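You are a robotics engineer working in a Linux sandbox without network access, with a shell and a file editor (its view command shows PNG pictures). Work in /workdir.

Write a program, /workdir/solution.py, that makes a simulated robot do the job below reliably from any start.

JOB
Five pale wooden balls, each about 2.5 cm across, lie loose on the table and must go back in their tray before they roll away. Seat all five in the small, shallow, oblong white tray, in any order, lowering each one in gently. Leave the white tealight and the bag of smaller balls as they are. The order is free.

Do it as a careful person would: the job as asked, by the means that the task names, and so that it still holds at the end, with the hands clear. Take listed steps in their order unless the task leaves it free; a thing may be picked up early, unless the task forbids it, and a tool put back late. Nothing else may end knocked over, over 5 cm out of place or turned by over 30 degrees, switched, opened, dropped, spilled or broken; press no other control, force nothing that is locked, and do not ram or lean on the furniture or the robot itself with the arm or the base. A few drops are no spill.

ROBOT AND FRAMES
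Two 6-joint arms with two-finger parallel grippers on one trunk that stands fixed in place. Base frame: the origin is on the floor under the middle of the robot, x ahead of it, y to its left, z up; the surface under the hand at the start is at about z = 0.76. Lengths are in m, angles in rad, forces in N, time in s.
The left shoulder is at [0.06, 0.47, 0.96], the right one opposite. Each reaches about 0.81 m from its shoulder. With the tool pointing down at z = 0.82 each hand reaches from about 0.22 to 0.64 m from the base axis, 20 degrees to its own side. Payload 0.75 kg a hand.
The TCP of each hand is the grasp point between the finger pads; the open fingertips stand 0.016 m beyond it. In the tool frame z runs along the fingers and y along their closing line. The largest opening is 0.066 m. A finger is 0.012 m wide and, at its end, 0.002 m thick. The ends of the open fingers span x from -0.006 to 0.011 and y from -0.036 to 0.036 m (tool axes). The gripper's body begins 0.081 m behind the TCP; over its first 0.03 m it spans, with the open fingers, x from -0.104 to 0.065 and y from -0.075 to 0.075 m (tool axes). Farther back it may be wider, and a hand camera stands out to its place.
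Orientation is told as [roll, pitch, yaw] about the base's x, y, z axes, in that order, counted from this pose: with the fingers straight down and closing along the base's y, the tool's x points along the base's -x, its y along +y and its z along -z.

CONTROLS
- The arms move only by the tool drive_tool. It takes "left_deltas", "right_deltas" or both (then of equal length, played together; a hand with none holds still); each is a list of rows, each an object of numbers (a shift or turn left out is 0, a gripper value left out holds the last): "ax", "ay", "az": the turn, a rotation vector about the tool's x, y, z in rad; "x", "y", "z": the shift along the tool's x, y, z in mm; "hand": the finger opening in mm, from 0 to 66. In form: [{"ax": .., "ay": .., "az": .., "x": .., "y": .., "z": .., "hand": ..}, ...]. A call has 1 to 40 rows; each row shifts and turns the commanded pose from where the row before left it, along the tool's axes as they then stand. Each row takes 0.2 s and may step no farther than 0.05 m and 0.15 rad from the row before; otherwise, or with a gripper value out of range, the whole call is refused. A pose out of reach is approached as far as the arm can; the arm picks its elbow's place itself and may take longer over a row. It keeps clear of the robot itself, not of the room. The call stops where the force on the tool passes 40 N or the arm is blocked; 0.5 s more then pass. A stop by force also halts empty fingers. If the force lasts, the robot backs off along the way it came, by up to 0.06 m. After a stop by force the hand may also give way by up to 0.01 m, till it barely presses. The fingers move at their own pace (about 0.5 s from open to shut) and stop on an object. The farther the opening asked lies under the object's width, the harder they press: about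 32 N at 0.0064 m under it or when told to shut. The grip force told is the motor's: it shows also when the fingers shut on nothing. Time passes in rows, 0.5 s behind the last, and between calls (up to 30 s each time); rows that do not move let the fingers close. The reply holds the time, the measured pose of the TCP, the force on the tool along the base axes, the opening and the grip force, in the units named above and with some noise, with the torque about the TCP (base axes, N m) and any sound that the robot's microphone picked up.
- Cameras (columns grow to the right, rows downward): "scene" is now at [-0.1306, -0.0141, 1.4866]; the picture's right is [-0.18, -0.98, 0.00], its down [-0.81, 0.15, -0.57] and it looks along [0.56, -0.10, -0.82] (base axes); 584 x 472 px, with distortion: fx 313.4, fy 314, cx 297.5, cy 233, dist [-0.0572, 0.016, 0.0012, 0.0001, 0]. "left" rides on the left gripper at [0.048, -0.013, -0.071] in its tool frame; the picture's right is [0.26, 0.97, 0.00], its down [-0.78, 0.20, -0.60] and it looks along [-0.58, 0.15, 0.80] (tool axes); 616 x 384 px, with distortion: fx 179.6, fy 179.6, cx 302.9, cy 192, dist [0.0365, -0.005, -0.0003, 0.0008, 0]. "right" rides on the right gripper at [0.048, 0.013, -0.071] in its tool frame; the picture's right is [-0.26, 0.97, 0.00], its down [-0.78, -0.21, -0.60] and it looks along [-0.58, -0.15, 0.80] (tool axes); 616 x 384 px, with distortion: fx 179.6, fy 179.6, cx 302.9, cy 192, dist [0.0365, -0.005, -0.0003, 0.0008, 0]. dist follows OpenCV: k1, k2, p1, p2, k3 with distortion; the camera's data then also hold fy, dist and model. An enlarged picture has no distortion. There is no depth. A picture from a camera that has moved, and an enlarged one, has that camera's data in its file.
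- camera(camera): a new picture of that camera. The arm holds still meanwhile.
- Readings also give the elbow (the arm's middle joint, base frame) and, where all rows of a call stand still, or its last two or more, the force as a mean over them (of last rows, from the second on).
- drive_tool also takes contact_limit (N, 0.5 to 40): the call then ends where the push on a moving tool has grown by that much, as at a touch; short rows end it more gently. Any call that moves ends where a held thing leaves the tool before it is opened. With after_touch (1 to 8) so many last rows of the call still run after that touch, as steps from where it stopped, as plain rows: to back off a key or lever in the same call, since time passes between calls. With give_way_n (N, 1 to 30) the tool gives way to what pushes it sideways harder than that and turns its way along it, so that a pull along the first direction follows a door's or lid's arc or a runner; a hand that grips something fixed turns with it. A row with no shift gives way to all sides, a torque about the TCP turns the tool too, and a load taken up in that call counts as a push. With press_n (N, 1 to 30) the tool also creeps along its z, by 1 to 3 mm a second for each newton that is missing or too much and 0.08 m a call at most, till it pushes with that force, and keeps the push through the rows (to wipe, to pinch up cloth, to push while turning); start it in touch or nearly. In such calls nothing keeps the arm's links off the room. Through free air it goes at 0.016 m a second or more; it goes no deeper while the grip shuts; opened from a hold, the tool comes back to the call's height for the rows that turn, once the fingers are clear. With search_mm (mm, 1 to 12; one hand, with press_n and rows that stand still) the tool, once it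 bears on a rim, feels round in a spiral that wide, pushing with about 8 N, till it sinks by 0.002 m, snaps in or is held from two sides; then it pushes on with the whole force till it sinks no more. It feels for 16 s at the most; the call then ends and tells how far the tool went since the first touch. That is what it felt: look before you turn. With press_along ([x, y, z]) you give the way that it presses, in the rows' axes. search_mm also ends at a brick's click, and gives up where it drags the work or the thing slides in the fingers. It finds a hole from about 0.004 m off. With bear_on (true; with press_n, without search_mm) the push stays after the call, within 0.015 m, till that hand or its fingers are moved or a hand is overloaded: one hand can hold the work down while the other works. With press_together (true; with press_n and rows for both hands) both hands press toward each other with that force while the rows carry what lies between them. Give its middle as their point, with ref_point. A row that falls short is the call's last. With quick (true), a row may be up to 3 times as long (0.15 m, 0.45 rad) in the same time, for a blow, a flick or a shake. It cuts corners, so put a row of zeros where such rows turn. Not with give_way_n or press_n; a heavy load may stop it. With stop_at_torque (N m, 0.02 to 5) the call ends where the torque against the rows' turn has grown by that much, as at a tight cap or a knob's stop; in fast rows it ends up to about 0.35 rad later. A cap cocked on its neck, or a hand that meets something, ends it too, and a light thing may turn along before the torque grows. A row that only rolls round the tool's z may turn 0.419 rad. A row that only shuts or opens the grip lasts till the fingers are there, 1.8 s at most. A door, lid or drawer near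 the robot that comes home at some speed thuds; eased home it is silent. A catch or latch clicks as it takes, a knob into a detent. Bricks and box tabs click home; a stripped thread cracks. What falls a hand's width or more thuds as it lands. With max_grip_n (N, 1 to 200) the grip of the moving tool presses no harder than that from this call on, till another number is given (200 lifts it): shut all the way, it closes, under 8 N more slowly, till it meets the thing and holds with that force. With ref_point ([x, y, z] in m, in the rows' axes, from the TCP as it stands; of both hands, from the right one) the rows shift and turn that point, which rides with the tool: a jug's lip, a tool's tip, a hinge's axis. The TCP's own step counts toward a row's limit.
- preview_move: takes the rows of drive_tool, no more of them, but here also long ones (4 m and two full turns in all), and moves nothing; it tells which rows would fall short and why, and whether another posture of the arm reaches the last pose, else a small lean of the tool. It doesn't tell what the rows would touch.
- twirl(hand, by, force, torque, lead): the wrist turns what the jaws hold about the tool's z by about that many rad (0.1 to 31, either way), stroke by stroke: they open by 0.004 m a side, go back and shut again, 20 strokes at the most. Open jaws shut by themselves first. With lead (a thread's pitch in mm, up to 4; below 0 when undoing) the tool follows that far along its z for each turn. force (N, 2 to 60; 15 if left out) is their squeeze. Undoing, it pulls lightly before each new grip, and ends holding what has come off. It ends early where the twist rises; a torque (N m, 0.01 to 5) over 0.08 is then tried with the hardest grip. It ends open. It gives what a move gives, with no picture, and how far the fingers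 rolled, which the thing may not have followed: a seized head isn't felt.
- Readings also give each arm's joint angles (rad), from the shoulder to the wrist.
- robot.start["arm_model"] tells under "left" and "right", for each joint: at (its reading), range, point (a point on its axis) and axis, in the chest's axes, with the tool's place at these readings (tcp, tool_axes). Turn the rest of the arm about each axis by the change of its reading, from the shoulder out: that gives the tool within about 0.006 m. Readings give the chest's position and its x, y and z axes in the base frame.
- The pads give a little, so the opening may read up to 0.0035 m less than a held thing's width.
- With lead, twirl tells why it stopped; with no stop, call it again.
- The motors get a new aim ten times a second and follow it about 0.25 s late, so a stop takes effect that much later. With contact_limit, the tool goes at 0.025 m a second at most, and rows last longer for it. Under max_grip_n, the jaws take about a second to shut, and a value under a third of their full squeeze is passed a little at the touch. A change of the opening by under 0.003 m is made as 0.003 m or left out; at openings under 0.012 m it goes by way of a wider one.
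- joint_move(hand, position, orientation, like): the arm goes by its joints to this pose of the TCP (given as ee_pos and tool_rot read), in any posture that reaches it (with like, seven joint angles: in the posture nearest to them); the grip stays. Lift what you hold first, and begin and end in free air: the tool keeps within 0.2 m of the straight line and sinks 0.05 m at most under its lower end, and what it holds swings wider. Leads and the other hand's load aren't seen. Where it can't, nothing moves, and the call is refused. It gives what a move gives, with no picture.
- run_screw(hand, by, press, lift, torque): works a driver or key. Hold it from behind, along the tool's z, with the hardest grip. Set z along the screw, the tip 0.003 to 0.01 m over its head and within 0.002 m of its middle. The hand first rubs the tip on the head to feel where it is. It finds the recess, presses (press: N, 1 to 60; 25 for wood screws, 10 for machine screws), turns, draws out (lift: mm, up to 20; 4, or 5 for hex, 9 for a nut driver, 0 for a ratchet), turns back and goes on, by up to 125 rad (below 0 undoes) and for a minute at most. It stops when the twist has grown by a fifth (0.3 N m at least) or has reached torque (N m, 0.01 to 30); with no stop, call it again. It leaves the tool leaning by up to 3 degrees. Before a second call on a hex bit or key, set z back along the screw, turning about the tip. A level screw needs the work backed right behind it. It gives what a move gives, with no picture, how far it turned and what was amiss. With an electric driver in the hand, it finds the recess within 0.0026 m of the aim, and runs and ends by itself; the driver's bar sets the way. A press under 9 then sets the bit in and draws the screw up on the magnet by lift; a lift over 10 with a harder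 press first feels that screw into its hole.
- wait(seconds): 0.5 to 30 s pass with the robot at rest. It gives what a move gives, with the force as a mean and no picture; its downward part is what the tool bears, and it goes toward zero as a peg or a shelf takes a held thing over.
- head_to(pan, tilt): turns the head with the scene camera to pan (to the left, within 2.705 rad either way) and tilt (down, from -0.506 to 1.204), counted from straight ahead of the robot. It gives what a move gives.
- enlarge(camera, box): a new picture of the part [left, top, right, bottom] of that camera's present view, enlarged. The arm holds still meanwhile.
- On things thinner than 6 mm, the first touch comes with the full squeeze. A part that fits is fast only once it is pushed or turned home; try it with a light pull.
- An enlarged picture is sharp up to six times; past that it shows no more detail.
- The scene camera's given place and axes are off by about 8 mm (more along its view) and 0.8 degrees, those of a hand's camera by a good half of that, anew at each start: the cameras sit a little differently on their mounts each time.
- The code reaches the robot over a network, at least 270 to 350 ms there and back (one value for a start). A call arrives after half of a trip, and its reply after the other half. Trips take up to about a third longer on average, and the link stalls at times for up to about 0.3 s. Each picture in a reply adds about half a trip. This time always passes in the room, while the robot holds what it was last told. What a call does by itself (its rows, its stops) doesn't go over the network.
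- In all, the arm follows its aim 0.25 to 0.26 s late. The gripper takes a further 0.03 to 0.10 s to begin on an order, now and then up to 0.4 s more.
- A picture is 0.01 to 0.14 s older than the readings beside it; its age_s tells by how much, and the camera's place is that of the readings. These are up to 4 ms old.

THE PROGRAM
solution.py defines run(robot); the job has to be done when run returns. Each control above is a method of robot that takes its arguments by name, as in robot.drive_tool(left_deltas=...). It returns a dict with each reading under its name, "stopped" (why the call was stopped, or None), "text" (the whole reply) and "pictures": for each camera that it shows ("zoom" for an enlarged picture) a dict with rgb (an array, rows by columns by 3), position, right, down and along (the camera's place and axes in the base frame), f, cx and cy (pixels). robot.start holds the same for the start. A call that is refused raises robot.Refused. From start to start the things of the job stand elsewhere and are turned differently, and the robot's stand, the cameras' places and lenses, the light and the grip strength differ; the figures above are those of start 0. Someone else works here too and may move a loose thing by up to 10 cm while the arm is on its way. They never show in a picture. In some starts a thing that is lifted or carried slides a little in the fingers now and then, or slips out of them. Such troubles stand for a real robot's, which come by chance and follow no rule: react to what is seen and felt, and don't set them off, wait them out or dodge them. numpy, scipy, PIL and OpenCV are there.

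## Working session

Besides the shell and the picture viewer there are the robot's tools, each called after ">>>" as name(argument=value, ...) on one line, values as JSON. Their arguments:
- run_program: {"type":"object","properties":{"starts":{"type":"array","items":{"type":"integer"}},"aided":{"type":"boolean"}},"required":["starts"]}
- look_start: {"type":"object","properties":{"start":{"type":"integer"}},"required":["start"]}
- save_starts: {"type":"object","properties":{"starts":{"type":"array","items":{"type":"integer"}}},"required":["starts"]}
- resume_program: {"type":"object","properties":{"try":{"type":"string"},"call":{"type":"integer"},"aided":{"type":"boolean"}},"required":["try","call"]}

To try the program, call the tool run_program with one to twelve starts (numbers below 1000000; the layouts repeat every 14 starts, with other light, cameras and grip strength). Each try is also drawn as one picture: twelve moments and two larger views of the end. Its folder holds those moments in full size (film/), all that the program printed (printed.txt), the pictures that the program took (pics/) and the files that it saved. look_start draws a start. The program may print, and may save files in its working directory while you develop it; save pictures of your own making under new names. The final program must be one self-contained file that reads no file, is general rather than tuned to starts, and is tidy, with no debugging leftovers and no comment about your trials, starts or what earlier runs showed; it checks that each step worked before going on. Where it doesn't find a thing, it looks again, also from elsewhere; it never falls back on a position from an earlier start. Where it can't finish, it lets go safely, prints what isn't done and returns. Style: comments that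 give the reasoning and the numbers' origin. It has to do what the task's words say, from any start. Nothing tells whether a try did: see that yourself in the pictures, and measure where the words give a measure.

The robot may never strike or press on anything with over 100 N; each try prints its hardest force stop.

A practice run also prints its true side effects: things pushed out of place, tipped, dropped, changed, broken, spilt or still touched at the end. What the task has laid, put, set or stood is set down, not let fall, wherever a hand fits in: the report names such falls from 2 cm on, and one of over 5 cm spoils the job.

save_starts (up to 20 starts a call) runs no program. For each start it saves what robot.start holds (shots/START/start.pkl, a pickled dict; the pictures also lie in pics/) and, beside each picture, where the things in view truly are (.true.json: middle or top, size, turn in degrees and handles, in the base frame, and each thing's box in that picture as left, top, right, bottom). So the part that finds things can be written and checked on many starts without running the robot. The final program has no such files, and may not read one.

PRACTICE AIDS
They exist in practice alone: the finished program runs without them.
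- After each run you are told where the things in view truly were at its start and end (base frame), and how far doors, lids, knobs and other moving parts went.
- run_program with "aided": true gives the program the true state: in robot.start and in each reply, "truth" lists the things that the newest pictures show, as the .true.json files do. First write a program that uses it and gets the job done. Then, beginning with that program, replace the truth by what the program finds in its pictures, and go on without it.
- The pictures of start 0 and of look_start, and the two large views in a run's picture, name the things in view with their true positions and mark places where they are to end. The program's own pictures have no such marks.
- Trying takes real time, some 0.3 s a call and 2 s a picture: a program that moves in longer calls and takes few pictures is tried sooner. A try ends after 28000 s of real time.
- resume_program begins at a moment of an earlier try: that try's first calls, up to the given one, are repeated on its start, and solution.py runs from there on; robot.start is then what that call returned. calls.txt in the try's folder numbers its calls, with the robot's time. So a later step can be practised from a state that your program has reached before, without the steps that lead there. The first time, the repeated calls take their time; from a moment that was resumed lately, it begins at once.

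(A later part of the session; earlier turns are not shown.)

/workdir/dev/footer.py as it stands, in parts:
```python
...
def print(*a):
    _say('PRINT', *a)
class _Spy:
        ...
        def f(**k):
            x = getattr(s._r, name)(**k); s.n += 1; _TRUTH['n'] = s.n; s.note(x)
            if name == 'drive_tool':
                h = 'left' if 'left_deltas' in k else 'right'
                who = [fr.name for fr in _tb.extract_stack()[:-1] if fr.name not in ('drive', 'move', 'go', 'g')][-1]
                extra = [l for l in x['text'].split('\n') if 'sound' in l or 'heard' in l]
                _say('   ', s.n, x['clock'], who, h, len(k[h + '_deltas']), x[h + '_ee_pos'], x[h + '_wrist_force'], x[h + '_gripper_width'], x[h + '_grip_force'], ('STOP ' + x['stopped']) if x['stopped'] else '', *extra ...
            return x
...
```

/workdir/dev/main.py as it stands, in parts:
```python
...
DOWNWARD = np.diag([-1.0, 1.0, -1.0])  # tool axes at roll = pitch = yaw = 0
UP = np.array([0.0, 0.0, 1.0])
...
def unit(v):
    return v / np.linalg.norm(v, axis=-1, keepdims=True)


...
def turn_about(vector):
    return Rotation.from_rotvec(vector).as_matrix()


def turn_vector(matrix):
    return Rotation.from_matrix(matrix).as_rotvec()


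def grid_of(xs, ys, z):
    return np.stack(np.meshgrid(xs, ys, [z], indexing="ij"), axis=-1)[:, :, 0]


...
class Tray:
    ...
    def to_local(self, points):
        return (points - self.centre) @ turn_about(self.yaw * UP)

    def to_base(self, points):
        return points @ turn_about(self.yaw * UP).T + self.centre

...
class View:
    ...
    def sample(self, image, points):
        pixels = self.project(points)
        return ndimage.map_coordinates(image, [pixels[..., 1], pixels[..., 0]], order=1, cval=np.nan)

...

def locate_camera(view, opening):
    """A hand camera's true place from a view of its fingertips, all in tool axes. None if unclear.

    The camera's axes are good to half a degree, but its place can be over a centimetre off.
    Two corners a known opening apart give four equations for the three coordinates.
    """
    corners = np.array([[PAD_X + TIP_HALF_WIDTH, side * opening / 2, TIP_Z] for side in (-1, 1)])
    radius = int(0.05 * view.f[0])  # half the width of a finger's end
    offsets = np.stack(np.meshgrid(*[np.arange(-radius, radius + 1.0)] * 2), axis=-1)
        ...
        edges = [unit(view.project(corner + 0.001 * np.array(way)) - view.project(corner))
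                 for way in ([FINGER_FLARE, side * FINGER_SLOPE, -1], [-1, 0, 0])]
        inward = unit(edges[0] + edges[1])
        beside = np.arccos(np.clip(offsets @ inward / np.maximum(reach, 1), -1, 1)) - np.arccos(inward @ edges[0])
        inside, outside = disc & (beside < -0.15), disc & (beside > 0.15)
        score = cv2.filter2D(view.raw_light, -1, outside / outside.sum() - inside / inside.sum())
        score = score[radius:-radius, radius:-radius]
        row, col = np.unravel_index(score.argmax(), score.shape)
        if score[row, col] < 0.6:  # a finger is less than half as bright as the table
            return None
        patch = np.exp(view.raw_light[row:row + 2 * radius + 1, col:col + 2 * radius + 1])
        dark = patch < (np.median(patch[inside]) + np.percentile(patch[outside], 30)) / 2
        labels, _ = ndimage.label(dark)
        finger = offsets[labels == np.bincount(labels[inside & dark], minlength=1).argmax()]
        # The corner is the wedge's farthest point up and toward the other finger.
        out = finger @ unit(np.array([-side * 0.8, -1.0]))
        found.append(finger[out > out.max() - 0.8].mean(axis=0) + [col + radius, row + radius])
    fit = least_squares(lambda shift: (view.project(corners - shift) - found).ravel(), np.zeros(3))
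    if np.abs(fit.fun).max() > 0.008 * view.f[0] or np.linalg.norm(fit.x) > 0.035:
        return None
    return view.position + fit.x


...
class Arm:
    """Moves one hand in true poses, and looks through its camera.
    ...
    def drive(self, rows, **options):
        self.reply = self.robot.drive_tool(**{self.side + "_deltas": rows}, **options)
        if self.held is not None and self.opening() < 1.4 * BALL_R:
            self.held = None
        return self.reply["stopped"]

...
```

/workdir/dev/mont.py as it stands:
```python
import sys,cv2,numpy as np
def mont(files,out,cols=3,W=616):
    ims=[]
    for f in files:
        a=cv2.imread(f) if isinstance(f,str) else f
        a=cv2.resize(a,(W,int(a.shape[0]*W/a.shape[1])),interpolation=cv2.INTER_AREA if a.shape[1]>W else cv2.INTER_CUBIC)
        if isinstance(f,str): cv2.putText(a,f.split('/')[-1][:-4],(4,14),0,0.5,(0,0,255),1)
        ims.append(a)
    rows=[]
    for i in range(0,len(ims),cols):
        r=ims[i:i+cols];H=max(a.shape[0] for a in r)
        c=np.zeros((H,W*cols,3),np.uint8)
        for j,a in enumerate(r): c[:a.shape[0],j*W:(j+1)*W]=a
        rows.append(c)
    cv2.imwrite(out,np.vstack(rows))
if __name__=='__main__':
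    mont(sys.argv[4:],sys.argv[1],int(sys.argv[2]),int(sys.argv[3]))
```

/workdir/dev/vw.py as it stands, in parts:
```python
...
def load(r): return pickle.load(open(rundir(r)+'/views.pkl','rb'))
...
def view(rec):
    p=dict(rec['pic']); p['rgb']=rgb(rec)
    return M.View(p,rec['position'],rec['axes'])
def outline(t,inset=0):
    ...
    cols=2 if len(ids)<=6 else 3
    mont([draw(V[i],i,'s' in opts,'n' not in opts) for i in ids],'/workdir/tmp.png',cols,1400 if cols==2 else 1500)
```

View /workdir/tmp.png

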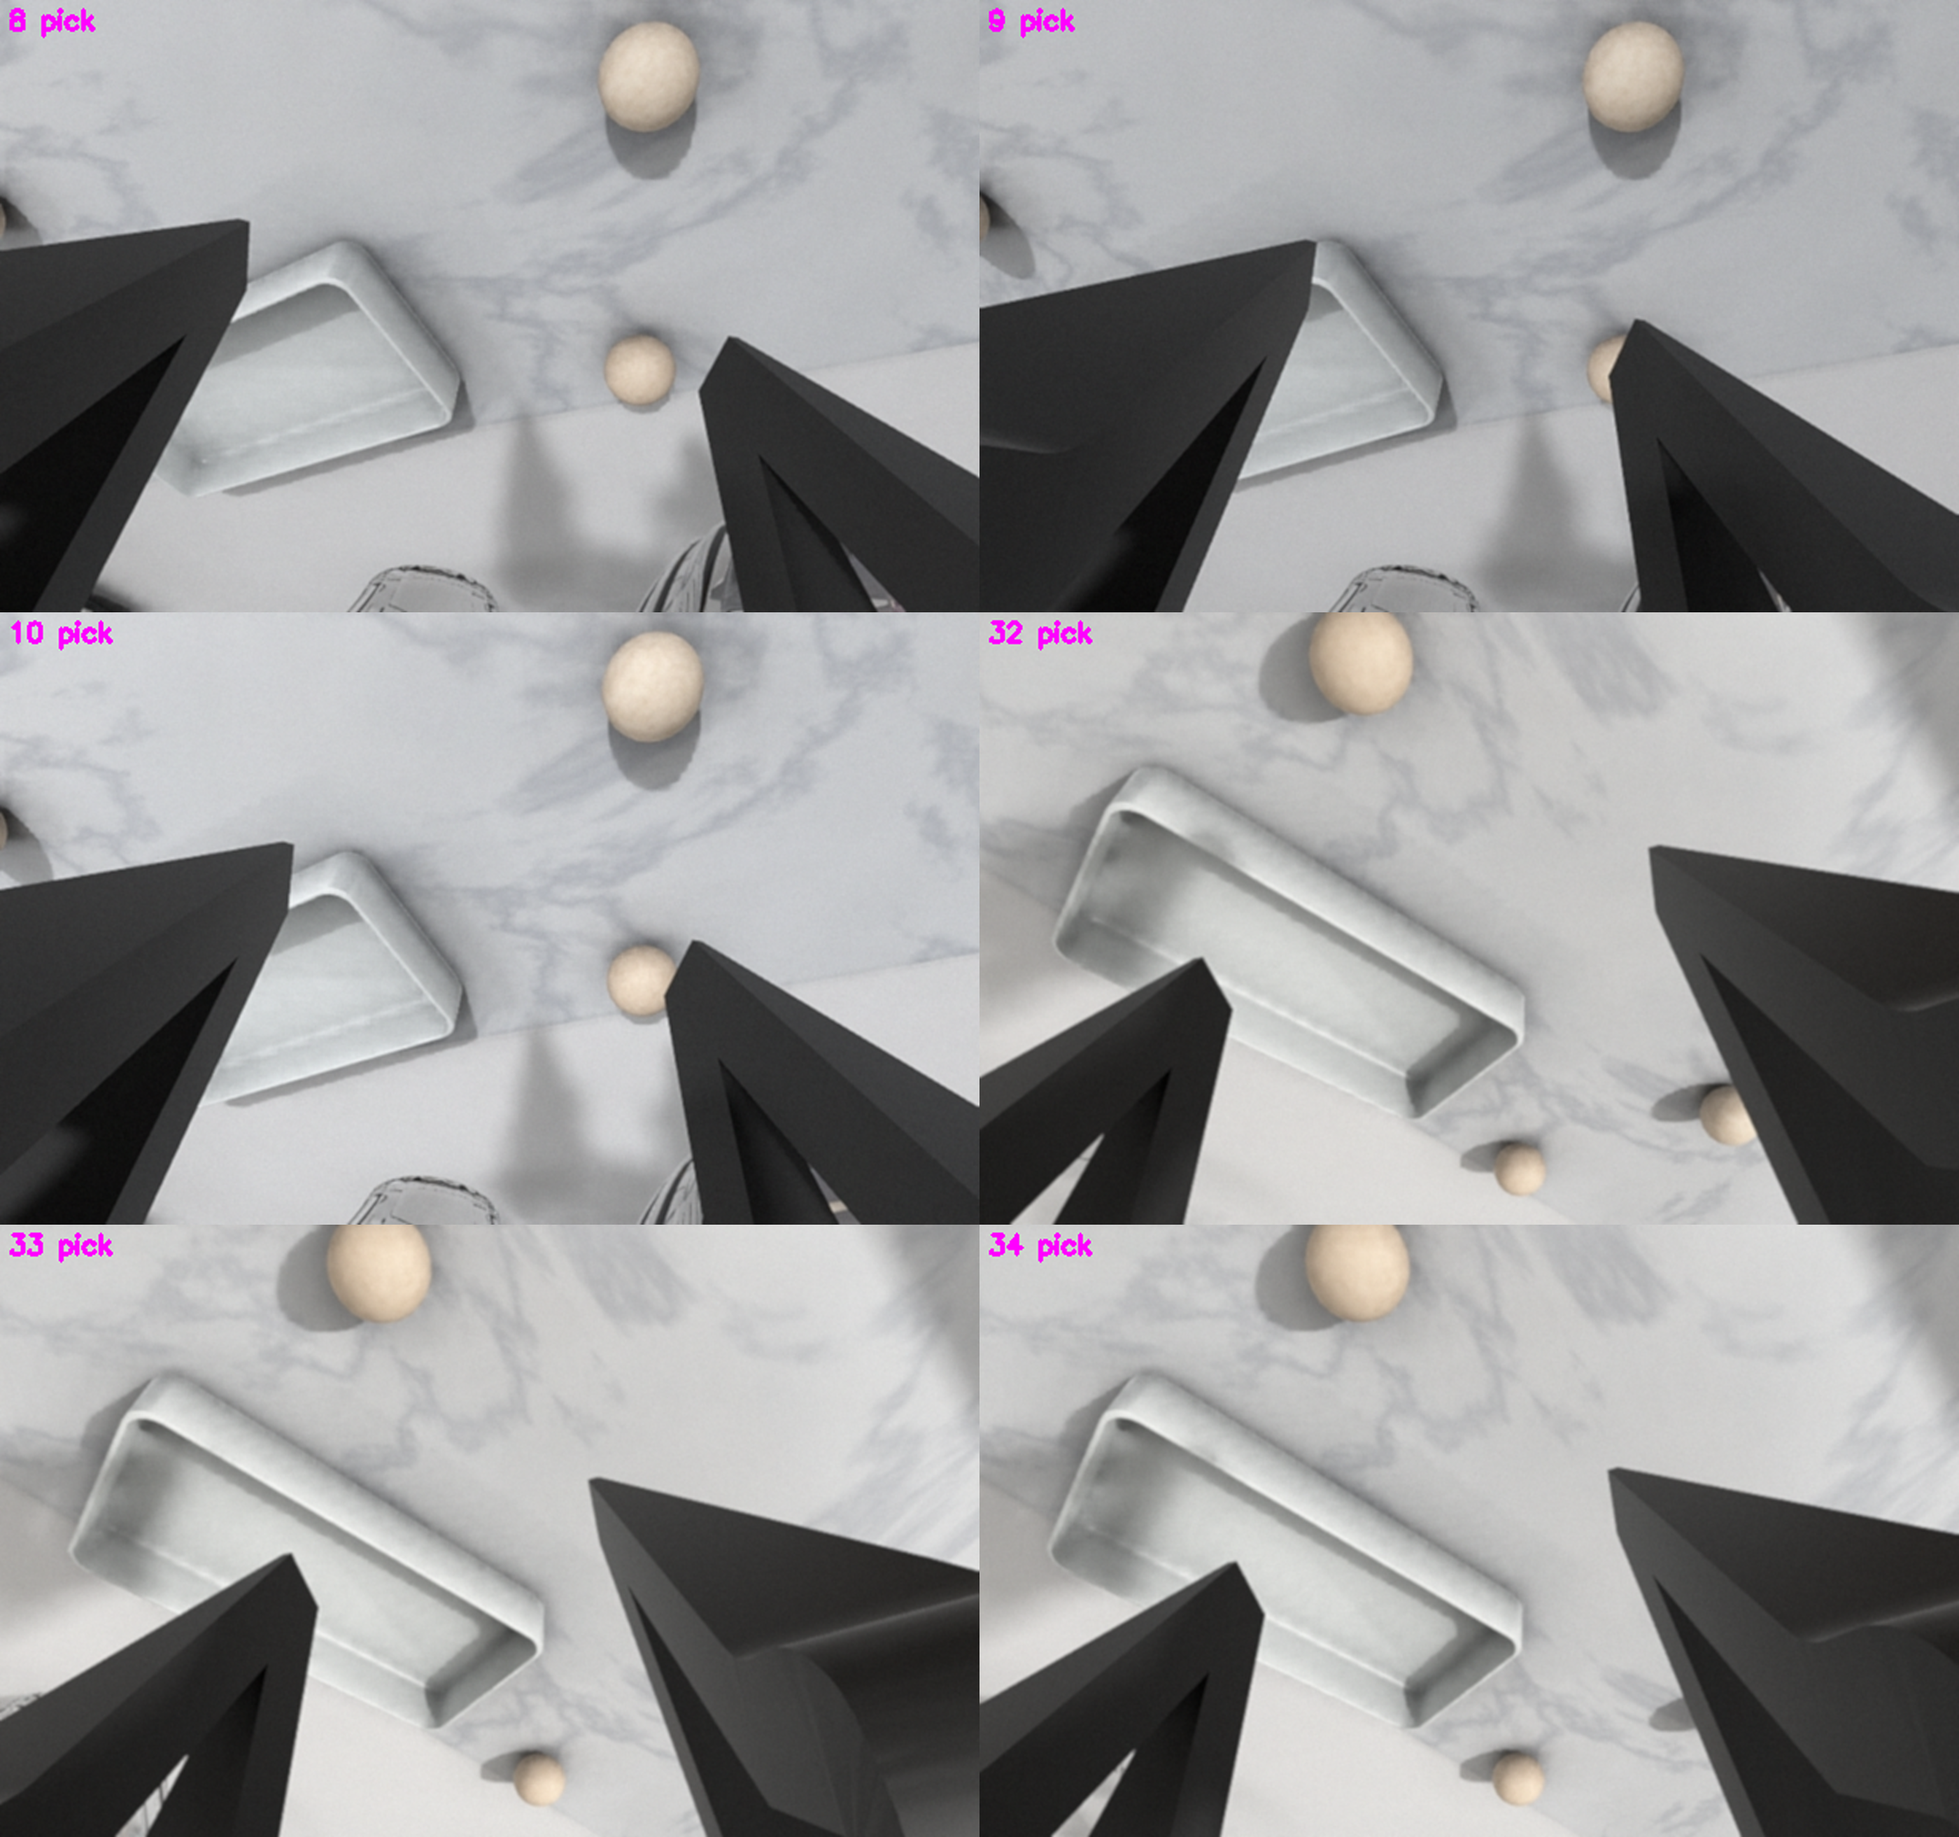

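```bash
cd /workdir && sed -i "s/cols,1400 if cols==2 else 1500)/cols,616 if cols==2 else 500)/" dev/vw.py && cat > dev/t8.py <<'EOF'
from vw import *
import inspect
src=inspect.getsource(M.locate_camera).replace("        if score[row, col] < 0.6:","        print('  ',side,row+radius,col+radius,round(score[row,col],2),end='')\n        if score[row, col] < 0.6:").replace("    if np.abs(fit.fun).max()","    print('  found',np.round(found,1).tolist(),'res',fit.fun.round(1),'lim',round(0.008*view.f[0],1),fit.x*1000,end='')\n    if np.abs(fit.fun).max()")
exec(src,M.__dict__)
V=load(sys.argv[1])
for i,r in enumerate(V):
    for n,a,k,res in r['calls']:
        if n=='locate_camera' and i<60:
            print(i,a,end=''); M.locate_camera(view(r),*a); print()
EOF
cd dev && python3 t8.py 007_start5; python3 vw.py 007_start5 65 66 86 98
```

```text
8 [0.066]   -1 139 156 1.1   1 211 458 1.21  found [[155.0, 139.5], [458.0, 212.5]] res [ 0. -0. -0.  0.] lim 3.5 [-0.1635  0.4894  2.8945]
9 [0.044]   -1 248 168 1.03   1 200 412 1.08  found [[176.5, 229.0], [408.1, 204.6]] res [  7.9 -35.   -8.5  37.8] lim 3.5 [ 4.8227  3.0894 12.5196]
10 [0.0551]   -1 208 450 0.97   1 206 436 1.11  found [[469.4, 224.4], [435.0, 207.5]] res [-17.2  -8.5  17.2   8.5] lim 3.5 [ 1.0560e+08 -1.1321e+08 -2.1219e+08]
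16 [0.066]   -1 214 473 1.04   1 212 458 1.29  found [[492.4, 229.4], [458.0, 212.5]] res [-17.2  -8.5  17.2   8.5] lim 3.5 [ 9.0597e+07 -1.0962e+08 -1.8258e+08]
17 [0.044]   -1 250 167 1.0   1 200 412 1.2  found [[176.5, 229.0], [412.3, 201.3]] res [  8.3 -36.9  -9.   40. ] lim 3.5 [ 3.7856  2.8857 13.4886]
18 [0.0551]   -1 208 450 1.01   1 206 435 1.23  found [[470.2, 224.0], [435.2, 207.0]] res [-17.5  -8.5  17.5   8.5] lim 3.5 [ 1.1840e+08 -1.2755e+08 -2.3872e+08]
24 [0.066]   -1 363 332 0.85   1 148 36 1.03  found [[352.0, 375.5], [15.3, 156.3]] res [-168.3 -109.6  168.3  109.6] lim 3.5 [ 5.5226e+08  9.2810e+07 -6.4749e+08]
25 [0.044]   -1 296 580 0.91   1 201 412 1.12  found [[599.2, 314.2], [412.3, 201.3]] res [-93.4 -56.4  93.4  56.4] lim 3.5 [ 1.5435e+08 -1.9582e+08 -2.6313e+08]
26 [0.0551]   -1 293 594 0.87   1 206 435 1.1  found [[614.7, 310.3], [435.2, 207.0]] res [-89.7 -51.7  89.7  51.7] lim 3.5 [ 3.0588e+08 -4.2474e+08 -5.3154e+08]
32 [0.066]   -1 217 140 1.53   1 221 124 1.2  found [[139.8, 218.0], [104.0, 235.5]] res [-17.9   8.8  17.9  -8.8] lim 3.6 [ 1.1125e+08  1.4872e+08 -2.2974e+08]
33 [0.044]   -1 207 182 1.47   1 210 167 1.21  found [[182.4, 207.8], [147.2, 225.7]] res [-17.6   8.9  17.6  -8.9] lim 3.6 [ 7.1155e+07  7.6776e+07 -1.4671e+08]
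34 [0.0551]   -1 212 161 1.54   1 215 145 1.24  found [[160.4, 212.8], [125.2, 230.7]] res [-17.6   8.9  17.6  -8.9] lim 3.6 [ 1.0184e+08  1.2328e+08 -2.1031e+08]
40 [0.066]   -1 216 140 1.04   1 219 124 0.82  found [[161.7, 233.3], [103.0, 234.5]] res [-29.3   0.6  29.3  -0.6] lim 3.6 [ 1.1756e+08  1.4502e+08 -2.2963e+08]
41 [0.044]   -1 206 183 1.07   1 362 447 0.99  found [[182.7, 207.3], [449.3, 363.3]] res [ 21.1 104.8 -19.4 -96.7] lim 3.6 [12.51    1.4844 24.1329]
42 [0.0551]   -1 211 161 1.06   1 214 145 0.86  found [[160.7, 212.3], [124.4, 230.2]] res [-18.1   8.9  18.1  -8.9] lim 3.6 [ 8.8975e+07  1.0804e+08 -1.8431e+08]
48 [0.066]   -1 153 503 0.88   1 147 422 0.97  found [[524.2, 162.0], [422.4, 148.2]] res [-50.9  -6.9  50.9   6.9] lim 3.6 [ 2.6355e+08 -1.3504e+08 -5.1039e+08]
49 [0.044]   -1 207 183 1.11   1 159 374 0.97  found [[182.7, 207.3], [371.0, 160.5]] res [-0.2 -0.6  0.1  0.6] lim 3.6 [ 1.6346  7.4678 -1.4747]
50 [0.0551]   -1 182 593 0.91   1 152 397 0.95  found [[614.2, 194.0], [396.3, 154.3]] res [-109.   -19.8  109.    19.8] lim 3.6 [ 2.5931e+08 -1.4934e+08 -4.4169e+08]
56 [0.066]   -1 139 156 1.11   1 211 458 1.22  found [[155.0, 139.5], [458.0, 212.5]] res [ 0. -0. -0.  0.] lim 3.5 [-0.1635  0.4894  2.8945]
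57 [0.044]   -1 250 167 1.03   1 200 412 1.07  found [[176.5, 229.0], [412.0, 201.5]] res [  8.3 -36.8  -9.   39.8] lim 3.5 [ 3.8647  2.9027 13.4003]
58 [0.0551]   -1 144 183 0.97   1 205 435 1.11  found [[182.4, 145.8], [435.2, 207.0]] res [-0.   0.1  0.  -0.1] lim 3.5 [-0.2142  0.5431  2.9225]
```

View /workdir/tmp.png

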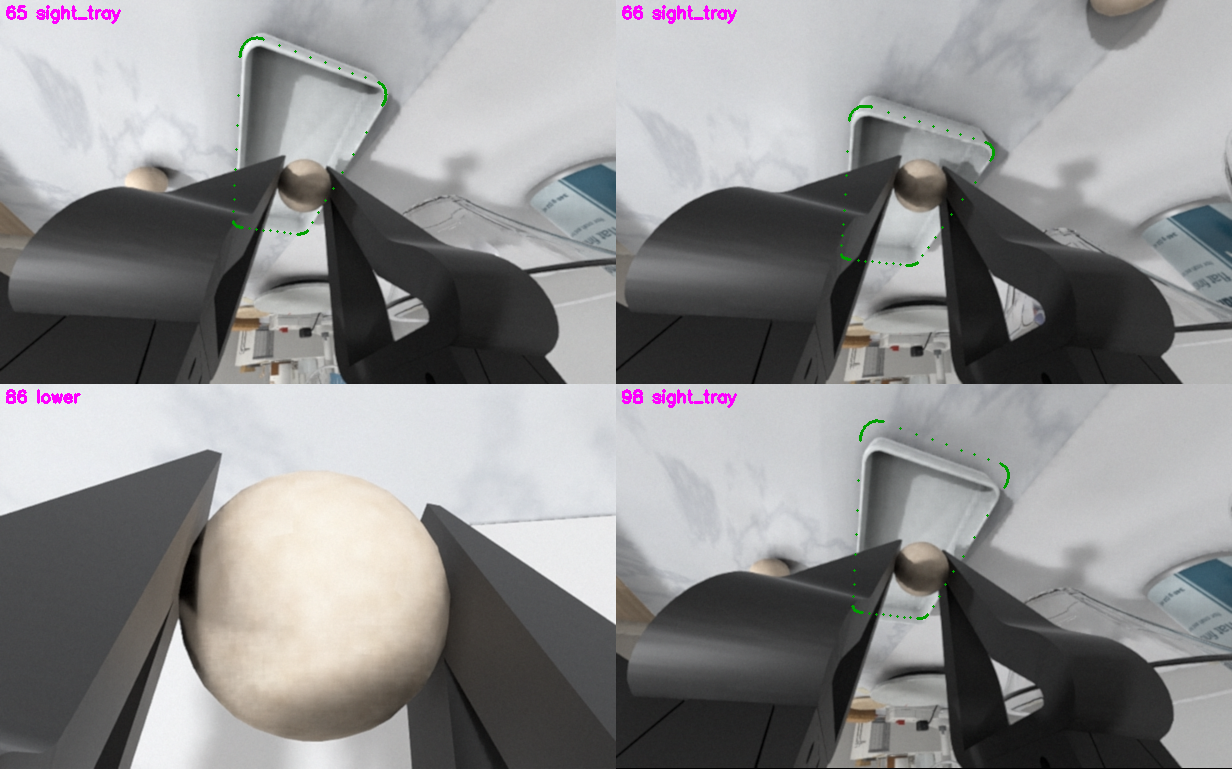

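```bash
cd /workdir/dev && cat > t9.py <<'EOF'
from vw import *
V=load('007_start5')
ims=[]
for i in (65,66):
    r=V[i]; v=view(r)
    t=M.Tray(**[c for c in r['calls'] if c[0]=='refine_tray'][-1][3][0])
    xs=np.arange(-0.1,0.1,0.00033); ys=np.arange(-0.06,0.06,0.00033)
    g=t.to_base(M.grid_of(xs,ys,0))
    im=np.nan_to_num(v.sample(np.exp(v.raw_light),g)).T
    im=np.clip((im-80)/(240-80)*255,0,255).astype(np.uint8); im=cv2.cvtColor(im,cv2.COLOR_GRAY2BGR)
    for ins in (0,0.0025):
        for p in t.to_local(outline(t,ins)): cv2.circle(im,(int((p[0]+.1)/.00033),int((p[1]+.06)/.00033)),1,(0,160,0),-1)
    c=t.to_local(v.position); cv2.circle(im,(int((c[0]+.1)/.00033),int((c[1]+.06)/.00033)),4,(0,0,255),-1)
    print(c); ims.append(im)
mont(ims,'/workdir/tmp.png',2,606)
EOF
python3 t9.py; grep -n "lower\|STOP" ../runs/007_start5/log.txt | grep -v "lower left [0-9]* \[.*\] [0-9.]* [0-9.]* $" | cut -c1-220; grep survey ../runs/007_start5/log.txt | cut -c1-200 | awk '{ $2=""; print}' | cut -c1-40 | uniq -c
```

```text
[0.09   0.0201 0.101 ]
[0.1078 0.0206 0.0821]
106:lower [v86] True at [458.8, 299.7, 768.8] lean 10 roll 0
149:lower [v116] True at [455.3, 297.8, 769.4] lean 10 roll 0
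178:    232 332.4 lower left 5 [0.4411, 0.0647, 0.7968] [-3.0, 2.8, -1.3] 0.0231 17.4 STOP stopped in row 5 (left hand): the force on the tool changed by as much as was asked; the commanded pose now lies on the row's lin
180:lower [v130] False at [443.4, 67.3, 771.3] lean 10 roll 5
200:lower [v149] True at [455.1, 297.8, 769.7] lean 10 roll 0
235:    304 449.3 lower left 4 [0.4411, 0.0561, 0.7943] [-4.6, 5.0, -1.1] 0.0221 18.3 STOP stopped in row 4 (left hand): the force on the tool changed by as much as was asked; the commanded pose now lies on the row's lin
237:lower [v170] False at [444.1, 58.7, 771.4] lean 10 roll 5
250:    326 489.5 lower left 3 [0.4581, 0.2147, 0.7758] [-2.4, 2.4, -1.3] 0.0218 17.8 STOP stopped in row 3 (left hand): the force on the tool changed by as much as was asked; the commanded pose now lies on the row's lin
253:lower [v183] True at [457.0, 219.8, 768.5] lean 10 roll -0
298:lower [v214] True at [457.2, 220.2, 769.3] lean 10 roll -0
342:lower [v245] True at [457.2, 220.2, 769.1] lean 10 roll -0
368:    468 712.8 pick left 6 [0.3557, -0.0524, 0.7908] [-6.1, 11.5, 0.0] 0.044 0.0 STOP stopped in row 4 (left hand): the force on the tool changed by as much as was asked; the commanded pose now lies on the row's line,
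400:lower [v282] True at [418.8, 159.7, 768.3] lean 10 roll 0
440:    564 877.9 lower left 3 [0.4197, 0.1546, 0.7756] [0.5, -0.1, 0.2] 0.0211 19.9 STOP stopped in row 3 (left hand): the force on the tool changed by as much as was asked; the commanded pose now lies on the row's line
443:lower [v312] True at [419.0, 160.4, 768.9] lean 10 roll 0
489:lower [v344] True at [419.0, 160.6, 769.1] lean 10 roll 0
552:    708 1100.0 lower left 3 [0.4171, 0.2353, 0.7761] [-2.9, 2.3, 1.4] 0.0218 20.2 STOP stopped in row 3 (left hand): the force on the tool changed by as much as was asked; the commanded pose now lies on the row's lin
555:lower [v393] True at [416.4, 239.7, 769.2] lean 10 roll -0
588:lower [v407] True at [447.5, 56.9, 767.6] lean 10 roll 5
635:    800 1221.8 lower left 11 [0.4556, -0.0274, 0.796] [-2.5, 3.9, -3.0] 0.0218 18.2 STOP stopped in row 6 (left hand): the force on the tool changed by as much as was asked; the commanded pose now lies on the row's l
637:lower [v437] False at [458.7, -23.9, 771.7] lean 20 roll 0
650:lower [v445] True at [457.0, -25.2, 773.2] lean 20 roll -0
689:    870 1342.6 lower left 3 [0.4547, 0.2929, 0.776] [0.8, -1.5, -0.1] 0.0233 18.7 STOP stopped in row 3 (left hand): the force on the tool changed by as much as was asked; the commanded pose now lies on the row's lin
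692:lower [v475] True at [455.1, 297.4, 769.1] lean 10 roll 0
734:lower [v505] True at [455.1, 297.4, 769.3] lean 10 roll 0
      2 survey  tray ([451.9, 2.4], 97.5) loose 
      1 survey  tray ([452.0, 2.7], 97.6) loose 
      6 survey  tray ([451.9, 2.4], 97.5) loose 
      1 survey  tray ([452.0, 2.4], 97.5) loose 
      1 survey  tray ([451.9, 2.4], 97.6) loose 
      3 survey  tray ([451.9, 2.4], 97.5) loose 
      1 survey  tray ([451.9, 2.4], 97.6) loose 
      1 survey  tray ([451.9, 4.1], 97.7) loose 
      6 survey  tray ([451.8, 4.1], 97.7) loose 
      1 survey  tray ([451.9, 4.1], 97.7) loose 
      6 survey  tray ([451.8, 4.1], 97.7) loose 
      1 survey  tray ([451.9, 4.1], 97.7) loose 
      1 survey  tray ([451.8, 4.1], 97.7) loose 
      3 survey  tray ([452.0, 4.2], 97.7) loose 
      2 survey  tray ([452.1, 4.2], 97.7) loose 
      1 survey  tray ([452.0, 4.2], 97.7) loose 
      5 survey  tray ([452.1, 4.2], 97.7) loose 
      1 survey  tray ([452.0, 4.2], 97.7) loose 
      2 survey  tray ([452.1, 4.2], 97.7) loose 
      1 survey  tray ([452.0, 4.2], 97.7) loose 
      1 survey  tray ([452.1, 4.2], 97.7) loose 
      2 survey  tray ([452.0, 4.2], 97.7) loose 
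      2 survey  tray ([443.7, 9.5], 97.5) loose 
      1 survey  tray ([443.7, 9.5], 97.6) loose 
      1 survey  tray ([443.7, 9.5], 97.5) loose 
      5 survey  tray ([440.4, 18.4], 97.7) loose
      1 survey  tray ([440.3, 18.5], 97.3) loose
      2 survey  tray ([440.5, 18.4], 97.7) loose
```

View /workdir/tmp.png

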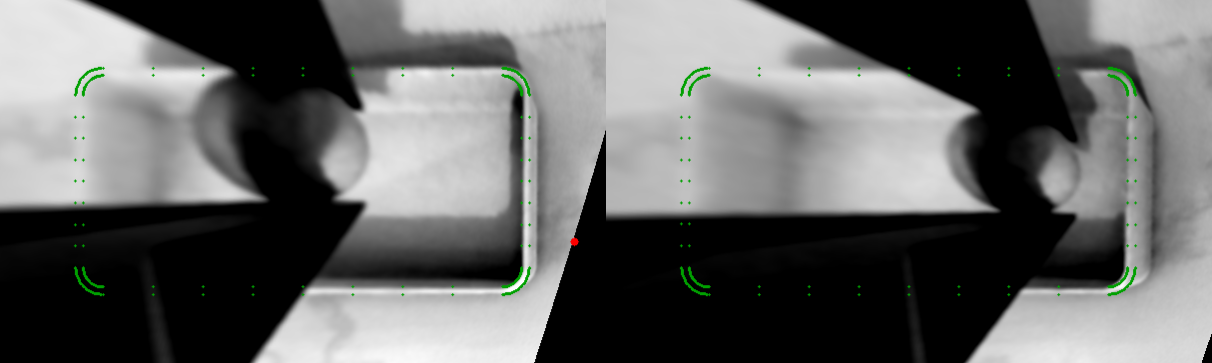

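```bash
cd /workdir && python3 - <<'EOF'
L=open('runs/007_start5/log.txt').read().split('\n')
for i,l in enumerate(L):
    if ' pick left 1 ' in l:
        ws=[x.split(']')[-1].split()[:2] for x in L[i:i+9] if x.startswith('   ')][:5]
        ch=[x for x in L[i:i+50] if x.startswith('check_held')][:1]
        print(L[i-1].split('tool')[1].split('err')[0],ws,ch)
EOF
sed -n 572,592p runs/007_start5/log.txt | cut -c1-230;  sed -n 626,654p runs/007_start5/log.txt | cut -c1-400; sed -n 366,371p runs/007_start5/log.txt | cut -c1-500
```

```text
 [1.4, 0.6, 6.4]  [['0.0235', '19.1'], ['0.0235', '19.2'], ['0.0219', '14.1'], ['0.0219', '19.5'], ['0.0219', '19.4']] ['check_held [v86] [1.3, 0.0, 2.4]']
 [2.1, -0.3, 6.4]  [['0.0233', '18.7'], ['0.0233', '18.4'], ['0.0214', '20.2'], ['0.0214', '19.5'], ['0.0214', '19.5']] ['check_held [v116] [2.7, 0.0, 1.0]']
 [3.2, -0.4, 7.0]  [['0.0235', '18.3'], ['0.0233', '18.6'], ['0.0233', '18.6'], ['0.0233', '18.4'], ['0.0231', '17.7']] ['check_held [v130] [3.3, 0.0, 6.3]']
 [2.5, 0.9, 6.9]  [['0.0235', '18.7'], ['0.0235', '18.0'], ['0.0235', '19.6'], ['0.0235', '18.6'], ['0.0221', '18.1']] ['check_held [v170] [2.2, 0.0, 3.2]']
 [2.3, -0.5, 6.4]  [['0.0233', '18.6'], ['0.0233', '18.6'], ['0.0233', '19.0'], ['0.0233', '18.4'], ['0.0233', '19.0']] ['check_held [v214] [1.9, 0.0, 6.1]']
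 [1.7, -0.4, 6.5]  [['0.0235', '18.7'], ['0.0233', '18.5'], ['0.0233', '19.2'], ['0.0233', '18.5'], ['0.0223', '18.8']] ['check_held [v245] [2.1, 0.0, 2.8]']
 [2.9, -2.0, 21.3]  [['0.044', '0.1'], ['0.044', '0.0'], ['0.044', '0.1'], ['0.044', '0.1'], ['0.044', '0.2']] ['check_held [v282] [4.8, 0.0, 6.3]']
 [2.9, 0.7, 21.7]  [['0.044', '0.2'], ['0.044', '0.0'], ['0.044', '0.0'], ['0.044', '0.0'], ['0.044', '0.0']] ['check_held [v282] [4.8, 0.0, 6.3]']
 [4.3, -0.2, 6.9]  [['0.0235', '19.4'], ['0.0235', '18.8'], ['0.0235', '18.5'], ['0.0235', '19.0'], ['0.0233', '18.8']] ['check_held [v282] [4.8, 0.0, 6.3]']
 [2.2, -0.7, 6.5]  [['0.0233', '18.6'], ['0.0233', '18.7'], ['0.0233', '18.5'], ['0.0233', '18.5'], ['0.0233', '18.4']] ['check_held [v312] [2.3, 0.0, -0.0]']
 [2.1, -0.5, 6.4]  [['0.0233', '18.6'], ['0.0233', '18.6'], ['0.0233', '18.8'], ['0.0233', '18.7'], ['0.0233', '19.0']] ['check_held [v344] [1.5, 0.0, 6.1]']
 [0.7, -0.1, 6.7]  [['0.0235', '18.6'], ['0.0235', '18.7'], ['0.0235', '19.2'], ['0.0235', '18.7'], ['0.0219', '20.1']] ['check_held [v393] [1.9, 0.0, 2.5]']
 [1.2, 0.2, 6.6]  [['0.0235', '18.3'], ['0.0235', '18.5'], ['0.0235', '18.3'], ['0.0235', '18.7'], ['0.0235', '18.8']] ['check_held [v407] [0.9, 0.0, 6.5]']
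 [3.4, -0.2, 6.8]  [['0.0233', '17.9'], ['0.0233', '18.8'], ['0.0218', '17.4'], ['0.0218', '18.3'], ['0.0218', '18.5']] ['check_held [v437] [2.9, 0.0, 2.5]']
 [3.1, -0.6, 6.5]  [['0.0233', '18.8'], ['0.0233', '18.7'], ['0.0233', '18.5'], ['0.0233', '18.2'], ['0.0233', '18.7']] ['check_held [v475] [2.1, 0.0, 6.2]']
 [2.2, -0.1, 6.9]  [['0.0235', '19.1'], ['0.0235', '18.2'], ['0.0219', '19.3'], ['0.0218', '18.3'], ['0.0218', '18.9']] ['check_held [v505] [5.5, 0.0, 1.8]']
    728 1125.1 pick left 2 [0.4167, 0.2364, 0.7898] [3.8, -2.5, 6.3] 0.0439 0.1 
sight_ball [v403] [416.4, 241.0, 769.4] vs expected [0.4, 0.1, 0.2] tool [4.5, -0.2, 19.1] err [3.4, 2.0, -2.6] arcs [(1.0, 1.0)]
    730 1127.5 pick left 5 [0.416, 0.2367, 0.7764] [-0.6, 0.3, 7.9] 0.0439 0.0 
sight_ball [v404] [416.7, 241.1, 768.9] vs expected [0.2, 0.1, -0.5] tool [1.2, 0.2, 6.6] err [3.7, 2.1, -3.1] arcs [(1.0, 1.0)]
    732 1129.7 pick left 1 [0.4149, 0.2351, 0.7762] [-1.4, 0.0, 8.2] 0.0235 18.3 
    733 1131.9 pick left 7 [0.4116, 0.2388, 0.8062] [-1.8, -0.4, -9.2] 0.0235 18.5 
    734 1136.2 carry left 16 [0.4445, 0.0506, 0.8212] [-16.6, 19.7, 1.0] 0.0235 18.3 
sight_tray [v405] OK vs expected [3.7, -7.8, -0.9] 2.2 err [5.3, 4.0, -4.5] 1.9 ev [(13, 0.99), (10, -0.43), (12, -0.23), (21, 0.84)] balls []
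    736 1137.7 carry left 1 [0.445, 0.0544, 0.8166] [9.3, -11.6, 3.1] 0.0235 18.7 
sight_tray [v406] OK vs expected [1.5, -1.4, -2.4] -0.9 err [4.7, 1.2, -6.9] -1.2 ev [(13, 0.92), (10, -0.22), (2, -1.0), (21, 0.86)] balls []
check_held [v407] [0.9, 0.0, 6.5]
    739 1140.3 lower left 4 [0.4457, 0.0547, 0.8021] [4.0, -5.8, 5.3] 0.0235 18.8 
    740 1142.5 lower left 7 [0.4461, 0.0545, 0.7818] [2.2, -3.8, 5.5] 0.0235 18.3 
    741 1143.9 lower left 3 [0.4472, 0.0531, 0.7794] [0.5, -0.9, 10.3] 0.0235 18.0 
    742 1145.1 open_to left 1 [0.4486, 0.0532, 0.7795] [-0.5, 0.9, 11.9] 0.0323 0.3 
    743 1147.5 lower left 8 [0.4427, 0.0609, 0.8] [-1.9, 2.8, -8.5] 0.0325 0.1 
lower [v407] True at [447.5, 56.9, 767.6] lean 10 roll 5
    744 1149.3 rise left 5 [0.4438, 0.0605, 0.8708] [-3.2, 1.9, -8.8] 0.0325 0.1 
    745 1152.8 park left 13 [0.3016, 0.4887, 1.0026] [11.7, 1.0, 0.8] 0.0325 0.0 
survey [v412] tray ([443.7, 9.5], 97.5) loose [[460.2, 300.9], [420.5, 162.0], [379.8, -314.7], [432.0, -242.6]] seated [[53.5, -11.6]] tea [ 0.355 -0.141  0.775]
choose [v412] ('right', [379.8, -314.7, 772.5], None)
sight_ball [v434] [455.8, 298.8, 769.5] vs expected [0.1, 0.5, -0.1] tool [3.4, -0.2, 6.8] err [1.8, 1.8, -2.5] arcs [(1.0, 1.0)]
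    792 1207.0 pick left 1 [0.4569, 0.2934, 0.7761] [2.0, -1.4, 6.9] 0.0233 17.9 
    793 1209.2 pick left 7 [0.4491, 0.2983, 0.8081] [-2.0, 0.4, -9.8] 0.0233 18.8 
    794 1214.5 carry left 22 [0.4132, 0.0506, 0.8278] [-12.4, 16.2, 1.4] 0.0218 17.4 
sight_tray [v435] OK vs expected [2.9, 3.1, -0.2] -0.4 err [5.9, 12.9, -3.2] -0.8 ev [(15, 0.73), (0, 0), (27, 0.96), (14, 0.41)] balls [[42.1, -11.3]]
    796 1217.4 carry left 8 [0.4586, -0.026, 0.8301] [-19.5, 25.1, 0.1] 0.0218 18.3 
sight_tray [v436] OK vs expected [-1.9, 0.1, 0.3] 1.2 err [4.5, 13.6, -2.8] 0.8 ev [(0, 0), (11, -0.36), (6, 1.0), (28, 0.98)] balls []
check_held [v437] [2.9, 0.0, 2.5]
    799 1219.8 lower left 3 [0.4583, -0.0269, 0.8134] [5.3, -5.0, 5.2] 0.0218 18.5 
    800 1221.8 lower left 11 [0.4556, -0.0274, 0.796] [-2.5, 3.9, -3.0] 0.0218 18.2 STOP stopped in row 6 (left hand): the force on the tool changed by as much as was asked; the commanded pose now lies on the row's line, as far along as the tool got
    801 1223.2 lower left 3 [0.4573, -0.0307, 0.824] [-18.5, 24.0, 0.5] 0.0218 18.1 
lower [v437] False at [458.7, -23.9, 771.7] lean 20 roll 0
    802 1229.0 carry left 25 [0.3621, 0.2475, 0.8135] [11.3, -10.0, -6.3] 0.0218 18.1 
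survey [v442] tray ([443.7, 9.5], 97.5) loose [[420.5, 162.0], [379.8, -314.7], [432.0, -242.6]] seated [[53.5, -11.6]] tea [ 0.354 -0.141  0.775]
    808 1238.6 carry left 18 [0.4166, 0.0496, 0.8231] [-12.5, 16.1, 1.0] 0.0218 18.4 
sight_tray [v443] OK vs expected [-1.5, 0.0, 1.3] 1.1 err [5.0, 13.5, -1.7] 0.6 ev [(15, 0.73), (0, 0), (22, 0.95), (13, 0.42)] balls [[42.8, -11.3]]
    810 1241.5 carry left 8 [0.4566, -0.0325, 0.8246] [-19.7, 26.8, 1.2] 0.0218 17.5 
sight_tray [v444] OK vs expected [-0.4, 0.5, 0.4] 0.7 err [3.2, 12.5, -1.3] 0.2 ev [(0, 0), (11, -0.34), (2, 1.0), (28, 0.97)] balls []
check_held [v445] [2.9, 0.0, 2.5]
    813 1243.9 lower left 3 [0.4559, -0.0322, 0.812] [5.7, -6.9, 4.3] 0.0218 18.1 
    814 1246.1 lower left 7 [0.4564, -0.0328, 0.7939] [3.1, -3.8, 4.7] 0.0218 18.5 
    815 1248.3 lower left 7 [0.4557, -0.0323, 0.778] [5.7, -6.5, 7.8] 0.0218 18.3 
    816 1249.5 open_to left 1 [0.4553, -0.0332, 0.7778] [7.4, -10.0, 7.6] 0.0318 0.0 
    817 1251.9 lower left 8 [0.4503, -0.0272, 0.7965] [-0.8, 1.6, -9.1] 0.0318 0.0 
lower [v445] True at [457.0, -25.2, 773.2] lean 20 roll -0
    818 1253.7 rise left 5 [0.4501, -0.0271, 0.8681] [-3.1, 2.9, -9.7] 0.0318 0.0 
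    819 1257.3 park left 14 [0.3005, 0.4905, 0.9995] [9.3, 0.2, -1.6] 0.0318 0.1 
survey [v450] tray ([440.4, 18.4], 97.7) loose [[420.5, 162.0], [379.8, -314.7], [431.9, -242.5]] seated [[-41.2, -4.5], [52.6, -9.4]] tea [ 0.355 -0.141  0.775]
choose [v450] ('left', [420.5, 162.0, 772.5], None)
    466 710.8 pick left 1 [0.3548, -0.0511, 0.7904] [-11.0, 21.0, 0.4] 0.044 0.2 
sight_ball [v258] [356.9, -48.0, 767.7] vs expected [-0.0, -0.1, -0.2] tool [3.5, 0.6, 22.2] err [5.9, 3.0, -4.3] arcs [(1.0, 1.0)]
    468 712.8 pick left 6 [0.3557, -0.0524, 0.7908] [-6.1, 11.5, 0.0] 0.044 0.0 STOP stopped in row 4 (left hand): the force on the tool changed by as much as was asked; the commanded pose now lies on the row's line, as far along as the tool got
sight_ball [v259] [357.2, -48.2, 767.7] vs expected [0.3, -0.3, 0.0] tool [4.9, 0.5, 22.4] err [6.2, 2.8, -4.3] arcs [(1.0, 1.0)]
    470 715.1 pick left 5 [0.353, -0.0465, 0.8046] [-1.9, 2.3, -8.3] 0.044 0.0 
    471 716.7 pick left 4 [0.3551, -0.0506, 0.7964] [8.9, -16.1, 1.8] 0.044 0.0 
```

```bash
cd /workdir && ls runs/007_start5 | head; ls runs/007_start5/pics | wc -l; du -sh runs/007_start5; sed -n 1,3p runs/007_start5/calls.txt | cut -c1-400; sed -n 95,100p runs/007_start5/calls.txt | cut -c1-400; df -h /workdir | tail -1; python3 - <<'EOF'
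import pickle,numpy as np
s=pickle.load(open('shots/5/start.pkl','rb'))
print({k:v for k,v in s['arm_model']['left'].items()})
print([k for k in s])
EOF
```

```text
calls.txt
film
film.png
log.txt
pics
printed.txt
solution.py
views.pkl
1014
327M	runs/007_start5
1 2.8 s drive_tool
2 5.0 s drive_tool
3 6.4 s head_to
95 117.4 s drive_tool
96 119.2 s drive_tool
97 119.4 s enlarge
98 121.4 s drive_tool
99 121.7 s enlarge
100 123.7 s drive_tool
/dev/vda        252G  2.1G   80G   3% /
{'at': [0.92293, 0.37821, 0.0, 1.15436, -0.00052, 1.6242, 0.92171], 'range': [[-3.05433, 3.05433], [-1.81514, 1.22173], [0.0, 0.0], [0.03491, 3.10669], [-3.05433, 3.05433], [-1.8326, 2.19911], [-3.05433, 3.05433]], 'point': [[0.06, 0.47, -0.048], [0.06, 0.47, 0.0], [0.06, 0.47, 0.0], [0.1602, 0.3375, 0.2568], [0.2808, 0.1782, 0.2644], [0.3411, 0.0985, 0.2682], [0.3402, 0.0998, 0.1635]], 'axis': [[0.0, 0.0, -1.0], [0.7974, 0.6034, 0.0], [0.0, 0.0, 0.0], [0.7974, 0.6034, 0.0], [-0.603, 0.7968, -0.0381], [0.7974, 0.6034, 0.0005], [0.0088, -0.0125, 0.9999]], 'slides': [False, False, False, False, False, False, False], 'tcp': [0.3395, 0.101, 0.0685], 'tool_axes': [[-1.0, 0.0004, 0.008], [0.0005, 0.9999, 0.0125], [-0.008, 0.0125, -0.9999]]}
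['stopped', 'text', 'clock', 'left_ee_pos', 'left_tool_rot', 'left_wrist_force', 'left_ft_torque', 'left_gripper_width', 'left_grip_force', 'left_joint angles', 'left_elbow', 'right_ee_pos', 'right_tool_rot', 'right_wrist_force', 'right_ft_torque', 'right_gripper_width', 'right_grip_force', 'right_joint angles', 'right_elbow', 'chest position', 'chest axes', 'head pan, tilt', 'pictures', 'arm_model']
```

```bash
cd /workdir && rm -rf runs/007_start5/pics && cat > dev/probe_lag.py <<'EOF'

import pickle
def run(robot):
    log=[]
    arms=[Arm(robot,s) for s in ('left','right')]
    def mv(arm,goal,axes,step=0.04,tag=''):
        start,start_axes=arm.aim
        turn=turn_vector(start_axes.T@axes)
        count=int(max(np.linalg.norm(goal-start)/step,np.linalg.norm(turn)/0.12))+1
        rows=[]
        for i in range(count):
            shift=(goal-start)/count@start_axes@turn_about(turn*i/count)*1000
            rows.append(dict(zip(("x","y","z","ax","ay","az"),map(float,(*shift,*turn/count)))))
        arm.drive(rows); arm.aim=(goal,axes)
        log.append((tag,arm.side,goal,axes,{k:v for k,v in arm.reply.items() if k not in('pictures','truth')}))
    for arm in arms: mv(arm,arm.shoulder+[0.24,0.02*arm.outward,0.04],DOWNWARD,tag='park')
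    for arm in arms:
        o=arm.outward
        for x,y,lean,spin in ((0.36,0.25,10,30),(0.42,0.0,15,0),(0.40,-0.10,25,-20)):
            p=np.array([x,y*o,0.90]); away=unit((p-arm.shoulder)*[1,1,0])
            axes=turn_about(np.radians(lean)*np.cross(away,UP))@turn_about((np.arctan2(away[1],away[0])+np.radians(spin*o))*UP)@DOWNWARD
            mv(arm,p,axes,tag='go')
            for i in range(8): p=p-0.007*UP; mv(arm,p,axes,0.004,'down')
            mv(arm,p,axes,tag='still')
            for i in range(8): p=p+0.007*UP; mv(arm,p,axes,0.004,'up')
            side=np.cross(away,UP)
            for s in (1,1,1,-1,-1,-1,-1): p=p+0.005*s*side; mv(arm,p,axes,0.004,'side')
            for s in (-1,-1,-1,-1,1,1,1,1): p=p+0.007*s*away; mv(arm,p,axes,0.004,'radial')
        mv(arm,arm.shoulder+[0.24,0.02*arm.outward,0.04],DOWNWARD,tag='park')
    pickle.dump(({k:v for k,v in robot.start.items() if k not in('pictures','truth')},log),open('lag.pkl','wb'))
EOF
cat dev/main.py dev/probe_lag.py > solution.py
```

```text
(no output)
```

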